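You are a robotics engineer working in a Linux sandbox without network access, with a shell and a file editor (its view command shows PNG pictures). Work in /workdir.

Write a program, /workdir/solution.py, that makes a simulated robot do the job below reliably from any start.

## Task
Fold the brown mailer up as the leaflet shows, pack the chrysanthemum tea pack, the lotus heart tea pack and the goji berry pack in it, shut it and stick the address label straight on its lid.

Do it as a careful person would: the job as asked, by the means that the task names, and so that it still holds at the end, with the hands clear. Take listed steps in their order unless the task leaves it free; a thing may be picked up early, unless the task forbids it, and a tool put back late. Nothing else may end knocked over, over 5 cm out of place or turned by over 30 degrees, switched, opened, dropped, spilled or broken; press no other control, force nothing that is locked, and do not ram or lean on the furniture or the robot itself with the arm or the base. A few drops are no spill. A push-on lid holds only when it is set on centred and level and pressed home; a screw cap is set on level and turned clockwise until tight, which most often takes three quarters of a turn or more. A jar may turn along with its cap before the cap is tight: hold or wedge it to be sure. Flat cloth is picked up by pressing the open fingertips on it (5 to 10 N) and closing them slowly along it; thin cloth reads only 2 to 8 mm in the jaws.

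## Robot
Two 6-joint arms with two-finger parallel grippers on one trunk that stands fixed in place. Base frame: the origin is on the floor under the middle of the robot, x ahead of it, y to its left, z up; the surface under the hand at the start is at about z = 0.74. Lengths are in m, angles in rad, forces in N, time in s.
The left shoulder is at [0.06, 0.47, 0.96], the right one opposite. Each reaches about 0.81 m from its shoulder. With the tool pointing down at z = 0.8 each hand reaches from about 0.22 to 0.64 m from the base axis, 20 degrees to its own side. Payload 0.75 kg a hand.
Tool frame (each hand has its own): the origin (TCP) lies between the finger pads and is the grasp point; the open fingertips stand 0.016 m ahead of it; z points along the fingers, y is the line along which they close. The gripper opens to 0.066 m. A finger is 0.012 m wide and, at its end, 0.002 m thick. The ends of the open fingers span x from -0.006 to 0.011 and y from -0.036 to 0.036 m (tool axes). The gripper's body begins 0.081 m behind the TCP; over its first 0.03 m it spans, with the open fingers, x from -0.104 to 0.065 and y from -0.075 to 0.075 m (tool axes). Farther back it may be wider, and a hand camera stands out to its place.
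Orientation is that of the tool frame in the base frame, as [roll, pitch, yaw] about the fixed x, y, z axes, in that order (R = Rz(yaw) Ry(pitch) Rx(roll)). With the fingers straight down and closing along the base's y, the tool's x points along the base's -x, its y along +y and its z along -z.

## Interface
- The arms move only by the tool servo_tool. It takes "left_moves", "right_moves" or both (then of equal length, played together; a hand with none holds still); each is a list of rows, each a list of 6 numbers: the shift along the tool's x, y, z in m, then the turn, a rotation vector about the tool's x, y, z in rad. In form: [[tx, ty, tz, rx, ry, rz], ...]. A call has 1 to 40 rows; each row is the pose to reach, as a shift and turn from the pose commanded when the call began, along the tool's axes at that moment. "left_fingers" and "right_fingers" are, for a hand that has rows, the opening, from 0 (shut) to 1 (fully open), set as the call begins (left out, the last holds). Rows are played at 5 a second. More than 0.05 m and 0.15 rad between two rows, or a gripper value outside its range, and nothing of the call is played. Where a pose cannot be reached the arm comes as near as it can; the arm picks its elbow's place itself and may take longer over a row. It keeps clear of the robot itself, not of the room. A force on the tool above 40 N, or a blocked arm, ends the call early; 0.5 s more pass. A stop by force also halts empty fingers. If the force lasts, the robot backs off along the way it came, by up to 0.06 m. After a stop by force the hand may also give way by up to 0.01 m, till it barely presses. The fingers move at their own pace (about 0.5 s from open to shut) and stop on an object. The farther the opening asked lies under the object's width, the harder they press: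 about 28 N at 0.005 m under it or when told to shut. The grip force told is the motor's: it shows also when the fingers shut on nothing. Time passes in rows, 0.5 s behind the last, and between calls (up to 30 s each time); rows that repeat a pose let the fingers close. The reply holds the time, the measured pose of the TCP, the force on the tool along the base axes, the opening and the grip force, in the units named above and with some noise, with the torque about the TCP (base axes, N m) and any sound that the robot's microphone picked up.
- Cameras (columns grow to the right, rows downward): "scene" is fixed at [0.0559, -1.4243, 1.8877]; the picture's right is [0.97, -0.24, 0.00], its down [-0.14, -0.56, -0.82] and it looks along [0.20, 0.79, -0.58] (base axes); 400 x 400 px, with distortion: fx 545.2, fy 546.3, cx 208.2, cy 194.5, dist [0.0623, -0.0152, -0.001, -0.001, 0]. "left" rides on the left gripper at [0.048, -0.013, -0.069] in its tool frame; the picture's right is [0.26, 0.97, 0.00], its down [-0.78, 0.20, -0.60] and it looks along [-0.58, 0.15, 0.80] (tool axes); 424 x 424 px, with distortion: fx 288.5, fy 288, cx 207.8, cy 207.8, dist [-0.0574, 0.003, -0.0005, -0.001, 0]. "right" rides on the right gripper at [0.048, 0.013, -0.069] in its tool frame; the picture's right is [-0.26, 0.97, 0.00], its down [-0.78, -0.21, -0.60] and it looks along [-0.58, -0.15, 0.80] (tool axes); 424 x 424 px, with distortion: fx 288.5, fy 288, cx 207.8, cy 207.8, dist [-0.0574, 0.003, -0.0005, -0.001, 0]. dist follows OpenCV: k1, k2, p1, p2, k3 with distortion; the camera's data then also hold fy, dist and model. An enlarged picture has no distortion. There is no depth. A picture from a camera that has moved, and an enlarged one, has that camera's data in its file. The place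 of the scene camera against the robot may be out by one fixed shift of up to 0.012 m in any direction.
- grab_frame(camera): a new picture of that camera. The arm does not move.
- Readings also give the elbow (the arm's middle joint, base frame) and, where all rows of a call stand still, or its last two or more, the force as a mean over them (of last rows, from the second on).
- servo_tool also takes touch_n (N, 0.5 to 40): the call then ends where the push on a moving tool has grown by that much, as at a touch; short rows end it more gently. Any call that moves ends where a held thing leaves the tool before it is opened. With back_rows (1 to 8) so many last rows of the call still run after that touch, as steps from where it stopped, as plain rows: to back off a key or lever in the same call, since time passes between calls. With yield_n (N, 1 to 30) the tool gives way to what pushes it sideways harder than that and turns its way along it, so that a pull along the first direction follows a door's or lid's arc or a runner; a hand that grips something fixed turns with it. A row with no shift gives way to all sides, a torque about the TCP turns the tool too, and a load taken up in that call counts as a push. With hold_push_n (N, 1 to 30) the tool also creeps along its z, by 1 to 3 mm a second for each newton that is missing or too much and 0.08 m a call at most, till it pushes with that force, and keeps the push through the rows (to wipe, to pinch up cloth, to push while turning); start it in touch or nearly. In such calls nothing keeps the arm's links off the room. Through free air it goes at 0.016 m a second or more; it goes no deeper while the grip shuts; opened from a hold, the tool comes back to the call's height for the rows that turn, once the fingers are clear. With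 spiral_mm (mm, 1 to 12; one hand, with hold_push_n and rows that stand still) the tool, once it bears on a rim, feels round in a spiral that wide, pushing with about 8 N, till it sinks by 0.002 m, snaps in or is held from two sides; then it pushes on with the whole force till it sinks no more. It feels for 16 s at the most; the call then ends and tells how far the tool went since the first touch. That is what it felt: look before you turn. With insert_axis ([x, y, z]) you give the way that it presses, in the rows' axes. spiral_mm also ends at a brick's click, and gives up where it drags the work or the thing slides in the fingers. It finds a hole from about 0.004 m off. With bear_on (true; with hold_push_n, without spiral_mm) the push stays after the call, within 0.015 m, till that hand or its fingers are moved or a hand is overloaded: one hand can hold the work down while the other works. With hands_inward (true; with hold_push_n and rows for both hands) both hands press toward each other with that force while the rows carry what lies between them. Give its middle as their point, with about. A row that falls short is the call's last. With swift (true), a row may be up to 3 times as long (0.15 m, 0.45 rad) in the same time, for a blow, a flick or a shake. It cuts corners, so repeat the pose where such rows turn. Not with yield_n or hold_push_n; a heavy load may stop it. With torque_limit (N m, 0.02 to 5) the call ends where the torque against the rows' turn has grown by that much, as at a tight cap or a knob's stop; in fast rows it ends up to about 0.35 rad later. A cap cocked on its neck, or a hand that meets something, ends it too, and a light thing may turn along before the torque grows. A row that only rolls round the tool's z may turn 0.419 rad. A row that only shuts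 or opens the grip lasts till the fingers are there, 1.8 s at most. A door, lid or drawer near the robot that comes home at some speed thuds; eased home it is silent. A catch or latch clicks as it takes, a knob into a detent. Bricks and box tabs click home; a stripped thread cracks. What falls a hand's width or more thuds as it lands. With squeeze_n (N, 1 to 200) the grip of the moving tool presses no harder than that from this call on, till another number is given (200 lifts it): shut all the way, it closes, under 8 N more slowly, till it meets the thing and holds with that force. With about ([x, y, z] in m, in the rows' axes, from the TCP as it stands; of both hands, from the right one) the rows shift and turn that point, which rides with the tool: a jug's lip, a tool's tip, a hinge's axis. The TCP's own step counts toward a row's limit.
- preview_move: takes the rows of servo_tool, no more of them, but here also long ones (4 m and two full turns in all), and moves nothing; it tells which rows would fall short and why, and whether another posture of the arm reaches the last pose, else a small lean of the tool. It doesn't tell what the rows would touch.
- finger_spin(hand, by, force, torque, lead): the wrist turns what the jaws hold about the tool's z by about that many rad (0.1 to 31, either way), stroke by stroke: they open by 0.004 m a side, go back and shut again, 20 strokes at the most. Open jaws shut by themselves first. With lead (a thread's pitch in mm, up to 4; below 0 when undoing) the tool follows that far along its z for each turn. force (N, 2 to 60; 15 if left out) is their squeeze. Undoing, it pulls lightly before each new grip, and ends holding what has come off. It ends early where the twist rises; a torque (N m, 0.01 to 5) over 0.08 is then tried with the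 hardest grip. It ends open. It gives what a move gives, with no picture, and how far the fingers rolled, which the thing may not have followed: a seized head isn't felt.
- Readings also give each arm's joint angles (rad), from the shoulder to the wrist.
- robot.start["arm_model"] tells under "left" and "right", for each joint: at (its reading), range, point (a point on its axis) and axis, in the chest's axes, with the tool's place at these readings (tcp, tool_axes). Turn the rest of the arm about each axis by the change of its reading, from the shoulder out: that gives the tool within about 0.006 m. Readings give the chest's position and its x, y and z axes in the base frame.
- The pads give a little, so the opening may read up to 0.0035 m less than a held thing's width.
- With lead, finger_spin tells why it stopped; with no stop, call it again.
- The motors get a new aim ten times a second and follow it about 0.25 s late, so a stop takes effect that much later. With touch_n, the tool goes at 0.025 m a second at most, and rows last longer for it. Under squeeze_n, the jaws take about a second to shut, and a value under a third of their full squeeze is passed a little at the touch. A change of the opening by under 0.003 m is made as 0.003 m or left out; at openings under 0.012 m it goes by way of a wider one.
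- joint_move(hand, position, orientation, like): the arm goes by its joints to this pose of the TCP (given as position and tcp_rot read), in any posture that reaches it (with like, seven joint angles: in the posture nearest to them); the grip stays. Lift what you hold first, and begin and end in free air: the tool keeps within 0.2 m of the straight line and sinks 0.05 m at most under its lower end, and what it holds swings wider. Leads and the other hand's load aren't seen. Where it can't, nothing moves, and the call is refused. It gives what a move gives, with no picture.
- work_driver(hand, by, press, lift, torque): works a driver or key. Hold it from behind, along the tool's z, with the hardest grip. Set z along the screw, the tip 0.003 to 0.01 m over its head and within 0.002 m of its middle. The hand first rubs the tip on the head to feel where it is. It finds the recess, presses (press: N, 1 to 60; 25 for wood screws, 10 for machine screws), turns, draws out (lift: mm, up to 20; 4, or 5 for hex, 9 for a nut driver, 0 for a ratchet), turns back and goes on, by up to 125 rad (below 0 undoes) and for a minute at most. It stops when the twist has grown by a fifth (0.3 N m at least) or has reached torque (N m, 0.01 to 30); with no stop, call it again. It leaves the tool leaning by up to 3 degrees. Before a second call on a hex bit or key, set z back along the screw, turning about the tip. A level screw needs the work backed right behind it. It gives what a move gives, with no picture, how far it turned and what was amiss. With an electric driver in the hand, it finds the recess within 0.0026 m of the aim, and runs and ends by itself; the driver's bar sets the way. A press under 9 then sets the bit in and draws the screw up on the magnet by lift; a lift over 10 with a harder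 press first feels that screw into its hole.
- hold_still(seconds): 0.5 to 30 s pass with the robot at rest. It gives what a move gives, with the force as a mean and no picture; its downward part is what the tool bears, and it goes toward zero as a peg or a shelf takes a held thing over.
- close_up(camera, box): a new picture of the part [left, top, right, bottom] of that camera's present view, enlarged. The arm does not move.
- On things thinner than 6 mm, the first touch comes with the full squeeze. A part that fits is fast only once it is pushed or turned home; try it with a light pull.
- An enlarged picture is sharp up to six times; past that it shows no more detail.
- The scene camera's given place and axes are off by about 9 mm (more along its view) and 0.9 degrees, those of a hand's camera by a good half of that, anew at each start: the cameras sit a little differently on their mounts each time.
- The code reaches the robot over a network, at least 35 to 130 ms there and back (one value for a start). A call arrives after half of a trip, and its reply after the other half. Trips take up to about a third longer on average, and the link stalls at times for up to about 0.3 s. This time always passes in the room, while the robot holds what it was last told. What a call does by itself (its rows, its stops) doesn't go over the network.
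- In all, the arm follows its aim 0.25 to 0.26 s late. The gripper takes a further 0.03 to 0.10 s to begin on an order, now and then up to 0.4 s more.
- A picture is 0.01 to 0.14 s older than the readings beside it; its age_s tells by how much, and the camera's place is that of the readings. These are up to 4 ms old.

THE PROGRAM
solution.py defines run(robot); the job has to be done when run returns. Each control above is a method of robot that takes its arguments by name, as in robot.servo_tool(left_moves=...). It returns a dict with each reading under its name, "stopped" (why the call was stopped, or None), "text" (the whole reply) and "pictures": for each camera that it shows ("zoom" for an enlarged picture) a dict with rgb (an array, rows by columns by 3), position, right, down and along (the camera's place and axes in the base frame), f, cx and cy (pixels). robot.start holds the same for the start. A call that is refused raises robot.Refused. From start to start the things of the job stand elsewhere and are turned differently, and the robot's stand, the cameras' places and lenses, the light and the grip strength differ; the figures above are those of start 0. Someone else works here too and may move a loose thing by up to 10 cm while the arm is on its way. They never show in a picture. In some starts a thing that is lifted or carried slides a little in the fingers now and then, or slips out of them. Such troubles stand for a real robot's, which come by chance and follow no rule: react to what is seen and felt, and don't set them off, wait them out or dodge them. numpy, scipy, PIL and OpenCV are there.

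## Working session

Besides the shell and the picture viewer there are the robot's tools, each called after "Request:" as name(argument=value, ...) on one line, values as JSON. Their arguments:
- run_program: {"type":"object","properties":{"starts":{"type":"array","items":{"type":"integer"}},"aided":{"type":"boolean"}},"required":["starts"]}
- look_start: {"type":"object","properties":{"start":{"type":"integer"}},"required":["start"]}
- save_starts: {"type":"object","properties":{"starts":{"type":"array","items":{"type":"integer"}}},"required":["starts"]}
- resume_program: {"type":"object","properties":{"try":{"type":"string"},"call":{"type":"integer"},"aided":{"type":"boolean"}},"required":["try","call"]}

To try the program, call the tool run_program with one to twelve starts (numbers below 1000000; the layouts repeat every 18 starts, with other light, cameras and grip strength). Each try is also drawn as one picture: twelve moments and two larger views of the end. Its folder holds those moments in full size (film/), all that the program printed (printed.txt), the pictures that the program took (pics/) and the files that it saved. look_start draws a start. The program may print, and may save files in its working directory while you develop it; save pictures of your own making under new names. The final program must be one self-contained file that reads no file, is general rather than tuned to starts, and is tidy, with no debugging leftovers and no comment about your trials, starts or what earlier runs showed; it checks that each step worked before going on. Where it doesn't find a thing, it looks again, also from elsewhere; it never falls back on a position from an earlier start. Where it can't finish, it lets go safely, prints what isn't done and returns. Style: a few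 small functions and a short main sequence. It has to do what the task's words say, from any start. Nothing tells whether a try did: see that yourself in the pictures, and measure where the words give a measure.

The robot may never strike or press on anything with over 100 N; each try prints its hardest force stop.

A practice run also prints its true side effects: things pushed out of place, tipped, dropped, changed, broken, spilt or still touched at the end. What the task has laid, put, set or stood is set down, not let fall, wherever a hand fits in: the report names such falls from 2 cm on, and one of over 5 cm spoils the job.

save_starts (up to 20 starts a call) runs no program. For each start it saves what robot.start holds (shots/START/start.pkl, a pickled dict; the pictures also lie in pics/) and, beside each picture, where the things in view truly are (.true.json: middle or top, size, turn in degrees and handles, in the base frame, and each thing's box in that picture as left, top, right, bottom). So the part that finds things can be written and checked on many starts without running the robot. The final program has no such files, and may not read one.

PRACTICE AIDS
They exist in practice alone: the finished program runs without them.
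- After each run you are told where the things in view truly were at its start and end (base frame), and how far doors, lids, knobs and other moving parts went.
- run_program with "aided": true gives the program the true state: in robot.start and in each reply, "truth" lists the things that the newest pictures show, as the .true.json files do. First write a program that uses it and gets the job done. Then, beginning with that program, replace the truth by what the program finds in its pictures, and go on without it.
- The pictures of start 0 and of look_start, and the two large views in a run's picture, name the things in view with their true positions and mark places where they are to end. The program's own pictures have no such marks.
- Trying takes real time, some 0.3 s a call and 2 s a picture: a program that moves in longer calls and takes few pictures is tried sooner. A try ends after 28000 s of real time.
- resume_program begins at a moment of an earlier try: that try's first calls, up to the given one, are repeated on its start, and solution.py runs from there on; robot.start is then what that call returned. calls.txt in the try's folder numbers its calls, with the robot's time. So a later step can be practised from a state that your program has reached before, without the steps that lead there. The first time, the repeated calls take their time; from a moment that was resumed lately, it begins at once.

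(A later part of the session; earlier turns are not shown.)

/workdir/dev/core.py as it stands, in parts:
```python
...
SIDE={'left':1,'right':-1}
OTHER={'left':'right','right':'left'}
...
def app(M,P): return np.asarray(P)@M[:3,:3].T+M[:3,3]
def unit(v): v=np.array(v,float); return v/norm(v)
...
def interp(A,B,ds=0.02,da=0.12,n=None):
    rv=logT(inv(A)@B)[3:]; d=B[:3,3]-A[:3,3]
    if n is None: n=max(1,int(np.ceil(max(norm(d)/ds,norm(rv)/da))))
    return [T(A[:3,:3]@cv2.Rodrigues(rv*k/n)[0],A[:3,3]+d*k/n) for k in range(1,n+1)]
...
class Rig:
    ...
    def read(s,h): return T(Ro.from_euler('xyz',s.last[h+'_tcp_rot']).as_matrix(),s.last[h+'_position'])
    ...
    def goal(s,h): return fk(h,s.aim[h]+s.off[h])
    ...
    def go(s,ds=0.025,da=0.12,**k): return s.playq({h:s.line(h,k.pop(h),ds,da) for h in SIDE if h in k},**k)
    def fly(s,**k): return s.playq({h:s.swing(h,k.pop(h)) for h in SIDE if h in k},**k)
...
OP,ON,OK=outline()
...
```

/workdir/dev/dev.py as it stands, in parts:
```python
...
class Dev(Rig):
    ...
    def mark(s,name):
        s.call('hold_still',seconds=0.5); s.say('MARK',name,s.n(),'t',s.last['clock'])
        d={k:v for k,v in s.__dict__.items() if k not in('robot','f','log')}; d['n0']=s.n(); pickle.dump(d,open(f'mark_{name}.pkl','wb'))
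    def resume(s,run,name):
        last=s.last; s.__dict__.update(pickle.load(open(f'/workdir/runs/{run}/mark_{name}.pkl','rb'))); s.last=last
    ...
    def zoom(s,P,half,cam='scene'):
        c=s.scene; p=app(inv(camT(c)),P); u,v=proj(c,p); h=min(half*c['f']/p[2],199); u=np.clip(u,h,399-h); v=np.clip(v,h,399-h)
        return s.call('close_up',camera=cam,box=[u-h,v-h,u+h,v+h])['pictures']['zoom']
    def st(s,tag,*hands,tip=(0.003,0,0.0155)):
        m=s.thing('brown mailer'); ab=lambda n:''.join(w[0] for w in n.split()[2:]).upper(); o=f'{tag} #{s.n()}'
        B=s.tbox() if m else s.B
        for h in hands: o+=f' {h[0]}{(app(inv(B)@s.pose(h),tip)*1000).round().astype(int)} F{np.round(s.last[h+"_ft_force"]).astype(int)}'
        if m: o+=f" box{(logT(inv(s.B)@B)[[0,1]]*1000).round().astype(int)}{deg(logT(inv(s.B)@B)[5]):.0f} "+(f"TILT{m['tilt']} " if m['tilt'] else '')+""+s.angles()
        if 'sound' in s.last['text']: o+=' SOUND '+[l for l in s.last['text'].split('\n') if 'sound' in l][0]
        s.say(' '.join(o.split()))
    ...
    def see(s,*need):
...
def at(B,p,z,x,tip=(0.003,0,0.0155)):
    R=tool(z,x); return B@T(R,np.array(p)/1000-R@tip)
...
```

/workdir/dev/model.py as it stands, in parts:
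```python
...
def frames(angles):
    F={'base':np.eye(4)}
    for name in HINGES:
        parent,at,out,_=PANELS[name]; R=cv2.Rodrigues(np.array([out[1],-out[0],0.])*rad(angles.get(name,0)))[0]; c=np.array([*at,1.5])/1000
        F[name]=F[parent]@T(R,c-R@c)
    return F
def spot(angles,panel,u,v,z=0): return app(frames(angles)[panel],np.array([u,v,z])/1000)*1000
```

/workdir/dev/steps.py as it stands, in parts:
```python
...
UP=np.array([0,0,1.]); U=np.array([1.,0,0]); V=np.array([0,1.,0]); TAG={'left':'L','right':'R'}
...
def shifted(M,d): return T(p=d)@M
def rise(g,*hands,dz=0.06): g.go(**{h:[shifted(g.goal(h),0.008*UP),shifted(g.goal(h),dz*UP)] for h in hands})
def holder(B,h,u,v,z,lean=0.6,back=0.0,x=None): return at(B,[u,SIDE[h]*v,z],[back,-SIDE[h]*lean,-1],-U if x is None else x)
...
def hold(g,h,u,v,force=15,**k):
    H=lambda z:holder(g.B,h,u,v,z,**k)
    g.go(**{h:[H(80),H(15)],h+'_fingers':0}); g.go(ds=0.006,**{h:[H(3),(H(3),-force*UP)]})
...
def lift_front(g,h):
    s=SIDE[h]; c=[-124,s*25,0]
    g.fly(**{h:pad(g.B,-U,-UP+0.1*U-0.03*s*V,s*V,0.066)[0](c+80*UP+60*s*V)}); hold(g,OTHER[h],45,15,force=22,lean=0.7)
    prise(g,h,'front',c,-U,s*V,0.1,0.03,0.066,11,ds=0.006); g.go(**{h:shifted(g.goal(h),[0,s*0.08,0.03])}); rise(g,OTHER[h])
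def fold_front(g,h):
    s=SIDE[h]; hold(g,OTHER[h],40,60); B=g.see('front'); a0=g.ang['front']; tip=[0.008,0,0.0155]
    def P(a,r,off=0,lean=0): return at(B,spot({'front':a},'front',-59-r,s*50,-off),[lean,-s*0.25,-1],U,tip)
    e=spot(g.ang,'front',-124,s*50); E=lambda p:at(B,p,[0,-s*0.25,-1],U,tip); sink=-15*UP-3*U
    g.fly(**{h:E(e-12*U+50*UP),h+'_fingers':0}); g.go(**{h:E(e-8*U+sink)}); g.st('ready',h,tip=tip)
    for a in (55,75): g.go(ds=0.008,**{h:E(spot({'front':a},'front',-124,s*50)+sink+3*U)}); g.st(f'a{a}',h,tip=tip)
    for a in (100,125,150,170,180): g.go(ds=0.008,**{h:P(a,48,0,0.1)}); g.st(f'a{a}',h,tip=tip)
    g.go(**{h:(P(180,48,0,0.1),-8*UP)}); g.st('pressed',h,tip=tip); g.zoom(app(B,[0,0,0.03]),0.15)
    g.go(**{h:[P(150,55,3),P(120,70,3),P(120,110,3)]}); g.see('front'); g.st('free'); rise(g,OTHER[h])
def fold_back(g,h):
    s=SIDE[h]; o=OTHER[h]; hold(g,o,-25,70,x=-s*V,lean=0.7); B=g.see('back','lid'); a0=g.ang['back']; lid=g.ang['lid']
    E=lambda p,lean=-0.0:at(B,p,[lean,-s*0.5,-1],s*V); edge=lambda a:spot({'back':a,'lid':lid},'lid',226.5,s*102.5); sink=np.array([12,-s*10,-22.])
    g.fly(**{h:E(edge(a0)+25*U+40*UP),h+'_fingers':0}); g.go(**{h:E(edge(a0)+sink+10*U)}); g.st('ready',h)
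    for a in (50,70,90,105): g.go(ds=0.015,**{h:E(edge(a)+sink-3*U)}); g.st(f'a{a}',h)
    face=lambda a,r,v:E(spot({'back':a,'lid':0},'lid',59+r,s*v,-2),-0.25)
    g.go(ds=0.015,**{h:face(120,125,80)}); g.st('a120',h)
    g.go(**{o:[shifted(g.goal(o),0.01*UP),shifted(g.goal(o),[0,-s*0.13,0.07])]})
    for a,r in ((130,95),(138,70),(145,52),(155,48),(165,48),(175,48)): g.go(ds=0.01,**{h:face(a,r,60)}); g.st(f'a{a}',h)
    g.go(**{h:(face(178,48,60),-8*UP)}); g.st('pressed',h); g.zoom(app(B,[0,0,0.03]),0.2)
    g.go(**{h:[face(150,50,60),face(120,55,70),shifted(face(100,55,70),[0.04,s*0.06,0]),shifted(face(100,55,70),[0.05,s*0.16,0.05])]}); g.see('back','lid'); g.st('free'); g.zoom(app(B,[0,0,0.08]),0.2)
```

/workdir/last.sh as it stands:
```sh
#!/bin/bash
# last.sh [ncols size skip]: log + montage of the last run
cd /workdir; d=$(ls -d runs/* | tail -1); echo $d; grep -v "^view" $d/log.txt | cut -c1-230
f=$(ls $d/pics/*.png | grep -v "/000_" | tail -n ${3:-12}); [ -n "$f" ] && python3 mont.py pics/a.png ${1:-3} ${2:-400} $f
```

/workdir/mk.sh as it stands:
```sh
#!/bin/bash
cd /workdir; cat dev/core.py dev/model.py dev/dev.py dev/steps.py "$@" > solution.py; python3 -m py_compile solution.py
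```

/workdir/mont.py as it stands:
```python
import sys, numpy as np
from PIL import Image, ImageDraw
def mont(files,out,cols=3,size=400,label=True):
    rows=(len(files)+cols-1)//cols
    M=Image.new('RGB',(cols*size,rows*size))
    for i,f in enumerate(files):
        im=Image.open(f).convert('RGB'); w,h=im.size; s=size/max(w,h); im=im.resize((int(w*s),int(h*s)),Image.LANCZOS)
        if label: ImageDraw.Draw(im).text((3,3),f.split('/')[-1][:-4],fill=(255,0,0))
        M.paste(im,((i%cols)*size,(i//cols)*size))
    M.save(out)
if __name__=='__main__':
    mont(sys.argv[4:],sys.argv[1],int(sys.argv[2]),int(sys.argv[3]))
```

```bash
cd /workdir
python3 - <<'E'
s=open('dev/steps.py').read()
a=s.index("def fold_front"); b=s.index("def fold_back")
s=s[:a]+'''def drag(g,h,d,force=8):
    M=g.goal(h); f=3*unit(d); F=g.push[h]
    g.go(ds=0.005,**{h:[(M,-force*UP),(shifted(M,d),-force*UP+f),(shifted(M,d),-force*UP+f),(shifted(M,d),F)]})
def fold_front(g,h):
    s=SIDE[h]; B=g.see('front'); a0=g.ang['front']; tip=[0.008,0,0.0155]; R=B[:3,:3]; v=s*40
    E=lambda p,lean=0:at(B,p,[lean,-s*0.45,-1],U,tip); edge=lambda a,d:E(spot({'front':a},'front',-124,v)+d*np.array([-0.22,-s*0.45,-1]))
    N=lambda a,f:R@frames({'front':a})['front'][:3,2]*f; face=lambda a,r:E(spot({'front':a},'front',-59-r,v),0.1)
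    g.fly(**{h:shifted(edge(a0,-40),[-0.012,0,0]),h+'_fingers':0}); g.go(**{h:shifted(edge(a0,20),[-0.006,0,0])}); g.st('ready',h,tip=tip)
    g.go(ds=0.008,**{h:[(edge(a,np.interp(a,[a0,100],[20,10])),N(a,4)) for a in np.linspace(a0,100,6)]}); g.st('a100',h,tip=tip)
    for a in (125,150,170,180): g.go(ds=0.008,**{h:(face(a,54),N(a,5))}); g.st(f'a{a}',h,tip=tip)
    g.go(**{h:(face(180,54),-10*UP)}); g.st('pressed',h,tip=tip); g.zoom(app(B,[0,0,0.03]),0.15)
    g.go(**{h:[face(150,55),face(120,60),face(100,70),face(100,110)]}); g.see('front'); g.st('free')
'''+s[b:]
s=s.replace("g.go(**{h:shifted(g.goal(h),[0,s*0.08,0.03])}); rise(g,OTHER[h])","g.go(**{h:shifted(g.goal(h),[0,s*0.03,0.03])})")
s=s.replace("o=OTHER[h]; hold(g,o,-25,70,x=-s*V,lean=0.7); B","o=OTHER[h]; B")
open('dev/steps.py','w').write(s)
E
cat > dev/e.py <<'E'
def main(g):
    g.resume('020_start3','front'); g.go(left=holder(g.B,'left',45,15,80,0.7)); hold(g,'left',45,15,force=22,lean=0.7); fold_front(g,'right'); g.mark('front2')
    drag(g,'left',[-0.045,0,0]); g.st('drag'); rise(g,'left',dz=0.08); hold(g,'left',-15,40,x=V,lean=0.7,force=20); g.mark('C'); fold_back(g,'right'); g.mark('back')
E
./mk.sh dev/e.py
```

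```text
(no output)
```

Request:
resume_program(try="020_start3", call=104, aided=true)

```text
start 3: the program ran to its end; ended at 177 s after 22 calls; force stops 0; side effects: tp box is still touched; picture: runs/021_start3/film.png
truly, at the start (base frame, m): brown mailer middle [0.328, -0.001, 0.741], turned -94.0 degrees; chrysanthemum tea pack middle [0.521, 0.203, 0.756], turned -4.0 degrees; brown mailer inside top [0.332, -0.001, 0.743], turned -94.0 degrees; lotus heart tea pack middle [0.532, 0.29, 0.756], turned -11.0 degrees; goji berry pack middle [0.543, 0.378, 0.756], turned -5.0 degrees; address label middle [0.382, -0.39, 0.815], turned -79.0 degrees; brown mailer left inner wall middle [0.34, 0.201, 0.742], turned to -0.0 degrees (shut 90.0, open 0.0); brown mailer left wall top middle [0.338, 0.165, 0.742], turned to -0.0 degrees (shut 90.0, open 0.0); brown mailer left outer wall middle [0.336, 0.13, 0.741], turned to 0.0 degrees (shut 90.0, open 0.0); brown mailer right front ear middle [0.23, -0.117, 0.741], turned to -0.0 degrees (shut 90.0, open 0.0); brown mailer right outer wall middle [0.32, -0.132, 0.741], turned to 0.0 degrees (shut 90.0, open 0.0); brown mailer front wall middle [0.237, 0.005, 0.741], turned to 0.0 degrees (shut 90.0, open 0.0); brown mailer right wall top middle [0.318, -0.168, 0.741], turned to -0.0 degrees (shut 90.0, open 0.0); brown mailer left back ear middle [0.425, 0.114, 0.741], turned to 0.0 degrees (shut 90.0, open 0.0); brown mailer left front ear middle [0.245, 0.125, 0.741], turned to -0.0 degrees (shut 90.0, open 0.0); brown mailer right inner wall middle [0.316, -0.203, 0.741], turned to -0.0 degrees (shut 90.0, open 0.0)
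truly, at the end (base frame, m): brown mailer middle [0.344, -0.036, 0.741], turned -87.0 degrees; chrysanthemum tea pack middle [0.521, 0.203, 0.756], turned -4.0 degrees; brown mailer inside top [0.348, -0.035, 0.743], turned -87.0 degrees; lotus heart tea pack middle [0.532, 0.29, 0.756], turned -11.0 degrees; goji berry pack middle [0.543, 0.378, 0.756], turned -5.0 degrees; address label middle [0.382, -0.39, 0.815], turned -79.0 degrees; brown mailer back wall middle [0.433, -0.03, 0.755], turned to 24.0 degrees (shut 90.0, open 0.0); brown mailer left outer wall middle [0.336, 0.095, 0.742], turned to 0.0 degrees (shut 90.0, open 0.0); brown mailer front wall middle [0.284, -0.039, 0.774], turned to 87.8 degrees (shut 90.0, open 0.0); brown mailer left back ear middle [0.424, 0.091, 0.754], turned to -0.0 degrees (shut 90.0, open 0.0); brown mailer left front ear middle [0.261, 0.075, 0.772], turned to -37.8 degrees (shut 90.0, open 0.0); brown mailer left wall top middle [0.334, 0.131, 0.742], turned to 0.0 degrees (shut 90.0, open 0.0); brown mailer right front ear middle [0.274, -0.155, 0.772], turned to -39.6 degrees (shut 90.0, open 0.0); brown mailer left inner wall middle [0.332, 0.166, 0.742], turned to -0.0 degrees (shut 90.0, open 0.0); brown mailer right outer wall middle [0.352, -0.166, 0.742], turned to 0.0 degrees (shut 90.0, open 0.0); brown mailer lid middle [0.515, -0.026, 0.791], turned to -0.5 degrees (shut 90.0, open 0.0)
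truly, parts that move: brown mailer left inner wall turns from 90 (shut) to 0 (open) degrees: -0 at the start, -0 to -0 on the way, -0 at the end; brown mailer left wall top turns from 90 (shut) to 0 (open) degrees: -0 at the start, -0 to -0 on the way, 0 at the end; brown mailer left outer wall turns from 90 (shut) to 0 (open) degrees: 0 at the start, 0 to 0.1 on the way, 0 at the end; brown mailer right front ear turns from 90 (shut) to 0 (open) degrees: -0 at the start, -78.9 to -0 on the way, -39.6 at the end; brown mailer right outer wall turns from 90 (shut) to 0 (open) degrees: 0 at the start, 0 to 0.2 on the way, 0 at the end; brown mailer front wall turns from 90 (shut) to 0 (open) degrees: 0 at the start, 0 to 161.8 on the way, 87.8 at the end; brown mailer right wall top turns from 90 (shut) to 0 (open) degrees: -0 at the start, -0 to -0 on the way, -0 at the end; brown mailer left back ear turns from 90 (shut) to 0 (open) degrees: 0 at the start, 0 to 0 on the way, -0 at the end
```

```bash
cd /workdir; ./last.sh 4 400 8
```

```text
runs/021_start3
ready #110 r[-127 -34 14] F[-3 -4 2] box[0 0]0 back=23 front=30
a100 #111 r[-52 -37 55] F[-8 -4 1] box[0 0]0 back=23 front=102
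a125 #112 r[-28 -41 45] F[-3 0 3] box[0 0]0 back=23 front=130
a150 #113 r[-18 -32 35] F[-13 -4 14] box[0 0]0 back=23 fearL=-16 fearR=-16 front=143
a170 #114 r[-13 -26 27] F[-13 -3 20] box[0 0]0 back=23 fearL=-48 fearR=-48 front=154
a180 #115 r[-10 -27 20] F[-15 -4 23] box[0 0]0 back=23 fearL=-79 fearR=-79 front=162
pressed #116 r[-10 -25 20] F[-14 -3 26] box[0 0]0 back=23 fearL=-79 fearR=-79 front=162
free #119 box[0 0]0 back=23 fearL=-40 fearR=-40 front=88
MARK front2 120 t 164.4
drag #121 box[-39 -2]2 back=24 fearL=-40 fearR=-40 front=88
MARK C 125 t 177.0
Traceback (most recent call last):
  File "solution.py", line 304, in run
    try: main(g)
         ~~~~^^^
  File "solution.py", line 374, in main
    drag(g,'left',[-0.045,0,0]); g.st('drag'); rise(g,'left',dz=0.08); hold(g,'left',-15,40,x=V,lean=0.7,force=20); g.mark('C'); fold_back(g,'right'); g.mark('back')
                                                                                                                                 ~~~~~~~~~^^^^^^^^^^^
  File "solution.py", line 364, in fold_back
    g.fly(**{h:E(edge(a0)+25*U+40*UP),h+'_fingers':0}); g.go(**{h:E(edge(a0)+sink+10*U)}); g.st('ready',h)
    ~~~~~^^^^^^^^^^^^^^^^^^^^^^^^^^^^^^^^^^^^^^^^^^^^^
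  File "solution.py", line 104, in fly
    def fly(s,**k): return s.playq({h:s.swing(h,k.pop(h)) for h in SIDE if h in k},**k)
                                      ~~~~~~~^^^^^^^^^^^^
  File "solution.py", line 99, in swing
    if not okq(qb,0.0): raise Unreachable(f'{h} {G} {qb}')
                        ^^^^^^^^^^^^^^^^^^^^^^^^^^^^^^^^^^
<run_path>.Unreachable: right [[ 0.066 -0.997 -0.033  0.596]
 [-0.892 -0.073  0.446 -0.121]
 [-0.447  0.    -0.894  0.863]
 [ 0.     0.     0.     1.   ]] None
```

```bash
cd /workdir
python3 - <<'E'
s=open('dev/steps.py').read()
a=s.index("def fold_back")
s=s[:a]+'''def fold_back(g,h):
    s=SIDE[h]; o=OTHER[h]; B=g.see('back','lid'); a0=g.ang['back']; lid=g.ang['lid']; R=B[:3,:3]
    E=lambda p,lean=0.0:at(B,p,[lean,-s*0.55,-1],s*V); edge=lambda a,d:E(spot({'back':a,'lid':lid},'lid',226.5,s*102.5)+d*np.array([-0.45,-s*0.55,-1])+4*U)
    N=lambda a,f:R@frames({'back':a})['back'][:3,2]*f
    g.fly(**{h:shifted(edge(a0,-20),[0.0,0,0]),h+'_fingers':0}); g.go(**{h:[shifted(edge(a0,0),[0.008,0,0]),shifted(edge(a0,25),[0.008,0,0])]}); g.st('ready',h)
    for a in (45,65,85,105): g.go(ds=0.015,**{h:(edge(a,25),N(a,1.5))}); g.st(f'a{a}',h)
    face=lambda a,r,v:(E(spot({'back':a,'lid':0},'lid',59+r,s*v,-2),-0.25),N(a,300/r))
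    g.go(ds=0.015,**{h:face(120,125,80)}); g.st('a120',h)
    g.go(**{o:[shifted(g.goal(o),0.01*UP),shifted(g.goal(o),[0,-s*0.07,0.09]),shifted(g.goal(o),[0,-s*0.2,0.09])]}); g.st('left',h)
    for a,r in ((130,95),(138,70),(145,54),(155,54),(165,54),(175,54)): g.go(ds=0.01,**{h:face(a,r,60)}); g.st(f'a{a}',h)
    g.zoom(app(B,[0,0,0.03]),0.2); face2=lambda *a:face(*a)[0]
    g.go(**{h:[face2(150,54,60),face2(120,55,70),shifted(face2(100,55,70),[0.04,s*0.06,0]),shifted(face2(100,55,70),[0.05,s*0.16,0.05])]}); g.see('back','lid'); g.st('free'); g.zoom(app(B,[0,0,0.08]),0.2)
'''
open('dev/steps.py','w').write(s)
E
cat > dev/e.py <<'E'
def main(g):
    g.resume('021_start3','C'); drag(g,'left',[-0.02,0,0]); fold_back(g,'right'); g.mark('back')
E
./mk.sh dev/e.py
```

```text
(no output)
```

Request:
resume_program(try="021_start3", call=125, aided=true)

```text
start 3: the program ran to its end; ended at 205 s after 24 calls; force stops 1, the hardest at 40 N; side effects: tp box right front ear is still touched; picture: runs/022_start3/film.png
truly, at the start (base frame, m): brown mailer middle [0.328, -0.001, 0.741], turned -94.0 degrees; chrysanthemum tea pack middle [0.521, 0.203, 0.756], turned -4.0 degrees; brown mailer inside top [0.332, -0.001, 0.743], turned -94.0 degrees; lotus heart tea pack middle [0.532, 0.29, 0.756], turned -11.0 degrees; goji berry pack middle [0.543, 0.378, 0.756], turned -5.0 degrees; address label middle [0.382, -0.39, 0.815], turned -79.0 degrees; brown mailer left inner wall middle [0.34, 0.201, 0.742], turned to -0.0 degrees (shut 90.0, open 0.0); brown mailer left wall top middle [0.338, 0.165, 0.742], turned to -0.0 degrees (shut 90.0, open 0.0); brown mailer left outer wall middle [0.336, 0.13, 0.741], turned to 0.0 degrees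 (shut 90.0, open 0.0); brown mailer right front ear middle [0.23, -0.117, 0.741], turned to -0.0 degrees (shut 90.0, open 0.0); brown mailer right outer wall middle [0.32, -0.132, 0.741], turned to 0.0 degrees (shut 90.0, open 0.0); brown mailer front wall middle [0.237, 0.005, 0.741], turned to 0.0 degrees (shut 90.0, open 0.0); brown mailer right wall top middle [0.318, -0.168, 0.741], turned to -0.0 degrees (shut 90.0, open 0.0); brown mailer left back ear middle [0.425, 0.114, 0.741], turned to 0.0 degrees (shut 90.0, open 0.0); brown mailer left front ear middle [0.245, 0.125, 0.741], turned to -0.0 degrees (shut 90.0, open 0.0); brown mailer right inner wall middle [0.316, -0.203, 0.741], turned to -0.0 degrees (shut 90.0, open 0.0)
truly, at the end (base frame, m): brown mailer middle [0.273, 0.034, 0.742], turned -111.0 degrees; chrysanthemum tea pack middle [0.522, 0.203, 0.756], turned -4.0 degrees; lotus heart tea pack middle [0.533, 0.29, 0.756], turned -11.0 degrees; goji berry pack middle [0.544, 0.378, 0.756], turned -5.0 degrees; address label middle [0.382, -0.39, 0.815], turned -79.0 degrees; brown mailer left inner wall middle [0.346, 0.223, 0.742], turned to -0.0 degrees (shut 90.0, open 0.0); brown mailer left outer wall middle [0.321, 0.156, 0.742], turned to 0.3 degrees (shut 90.0, open 0.0); label feeder middle [0.422, -0.383, 0.777], turned -79.0 degrees; brown mailer left back ear middle [0.399, 0.116, 0.754], turned to 0.0 degrees (shut 90.0, open 0.0); brown mailer left lid wing middle [0.446, 0.087, 0.821], turned to -3.1 degrees (shut 90.0, open 0.0); brown mailer right lid wing middle [0.364, -0.12, 0.822], turned to 1.4 degrees (shut 90.0, open 0.0); brown mailer front wall middle [0.219, 0.056, 0.774], turned to 90.6 degrees (shut 90.0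, open 0.0); brown mailer right back ear middle [0.311, -0.11, 0.754], turned to 0.0 degrees (shut 90.0, open 0.0); brown mailer back wall middle [0.356, 0.002, 0.755], turned to 23.8 degrees (shut 90.0, open 0.0); brown mailer tuck flap middle [0.434, -0.028, 0.901], turned to 0.7 degrees (shut 90.0, open 0.0); brown mailer lid middle [0.404, -0.017, 0.821], turned to 43.8 degrees (shut 90.0, open 0.0)
truly, parts that move: brown mailer left inner wall turns from 90 (shut) to 0 (open) degrees: -0 at the start, -0 to -0 on the way, -0 at the end; brown mailer left wall top turns from 90 (shut) to 0 (open) degrees: -0 at the start, -0 to -0 on the way, -0 at the end; brown mailer left outer wall turns from 90 (shut) to 0 (open) degrees: 0 at the start, -0.6 to 0.5 on the way, 0.3 at the end; brown mailer right front ear turns from 90 (shut) to 0 (open) degrees: -0 at the start, -78.9 to -0 on the way, -39.6 at the end; brown mailer right outer wall turns from 90 (shut) to 0 (open) degrees: 0 at the start, 0 to 0.3 on the way, 0.3 at the end; brown mailer front wall turns from 90 (shut) to 0 (open) degrees: 0 at the start, 0 to 161.8 on the way, 90.6 at the end; brown mailer right wall top turns from 90 (shut) to 0 (open) degrees: -0 at the start, -0 to -0 on the way, -0 at the end; brown mailer left back ear turns from 90 (shut) to 0 (open) degrees: 0 at the start, 0 to 0 on the way, 0 at the end
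```

```bash
cd /workdir; ./last.sh 4 400 4
```

```text
runs/022_start3
ready #129 r[223 -97 47] F[9 1 4] box[0 0]0 back=21 fearL=-38 front=88
a45 #130 r[189 -98 105] F[13 -1 3] box[-3 1]-1 back=42 fearL=-38 front=88 lid=2 wingR=4
a65 #131 r[141 -96 141] F[11 -2 5] box[-3 1]-1 back=59 fearL=-38 front=88 lid=7 wingR=4
a85 #132 r[ 97 -95 147] F[14 -2 0] box[-8 2]-5 back=54 fearL=-38 front=87 lid=39 wingL=-2 wingR=5
STOP stopped in row 4 (left hand): the force on the tool passed its limit at 40 N (the readings are from after the stop); the commanded pose is now the measured one
a105 #133 r[ 97 -89 149] F[-4 -3 0] box[-21 9]-16 back=55 fearL=-38 front=87 lid=38 wingL=-3 wingR=2
a120 #134 r[ 93 -80 116] F[-4 -3 1] box[-39 36]-30 back=58 front=88 lid=35 wingL=-3
left #135 r[107 -77 116] F[-3 -3 1] box[-45 45]-34 TILT5 back=50 fearL=-38 lid=33 wingL=-3
a130 #136 r[113 -78 80] F[-2 -5 3] box[-58 64]-29 back=52 fearL=-38 lid=32 wingL=-3
a138 #137 r[128 -76 58] F[-3 -6 7] box[-59 70]-29 back=28 fearL=-38 lid=60 wingL=-3
a145 #138 r[135 -77 38] F[-4 -5 6] box[-60 73]-29 TILT3 back=11 fearL=-38 lid=78
a155 #139 r[133 -78 34] F[5 2 6] box[-59 74]-29 TILT6 back=11 fearL=-38 lid=83 tuck=-2
a165 #140 r[131 -77 28] F[ 5 1 11] box[-59 73]-29 TILT6 back=6 fearL=-38 lid=89 tuck=-3
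a175 #141 r[131 -74 28] F[ 4 -2 17] box[-59 73]-29 TILT10 back=10 fearL=-38 lid=89 tuck=-2
free #147 box[0 0]-0 back=24 front=91 lid=44 wingL=-3
MARK back 149 t 205.4
```

```bash
cd /workdir; ls; ls dev; wc -l dev/*.py
```

```text
__pycache__
dev
geo.py
last.sh
mk.sh
mont.py
pics
runs
shots
solution.py
start0
an.py
an1.py
an10.py
an11.py
an12.py
an13.py
an14.py
an2.py
an3.py
an4.py
an5.py
an6.py
an7.py
an8.py
an9.py
core.py
dev.py
e.py
e1.py
e10.py
e2.py
e3.py
e4.py
e5.py
e6.py
e7.py
e8.py
e9.py
kin0.py
lib.py
model.py
sel.py
steps.py
trial.py
vis0.py
viz.py
    5 dev/an.py
   13 dev/an1.py
   21 dev/an10.py
   29 dev/an11.py
   11 dev/an12.py
   15 dev/an13.py
    9 dev/an14.py
   15 dev/an2.py
   12 dev/an3.py
   12 dev/an4.py
   45 dev/an5.py
   33 dev/an6.py
    8 dev/an7.py
   39 dev/an8.py
   18 dev/an9.py
  231 dev/core.py
   58 dev/dev.py
    2 dev/e.py
   17 dev/e1.py
   25 dev/e10.py
   11 dev/e2.py
   23 dev/e3.py
   24 dev/e4.py
   21 dev/e5.py
   11 dev/e6.py
   23 dev/e7.py
   19 dev/e8.py
   31 dev/e9.py
   13 dev/kin0.py
  107 dev/lib.py
   22 dev/model.py
   31 dev/sel.py
   61 dev/steps.py
   16 dev/trial.py
   78 dev/vis0.py
   79 dev/viz.py
 1188 total
```

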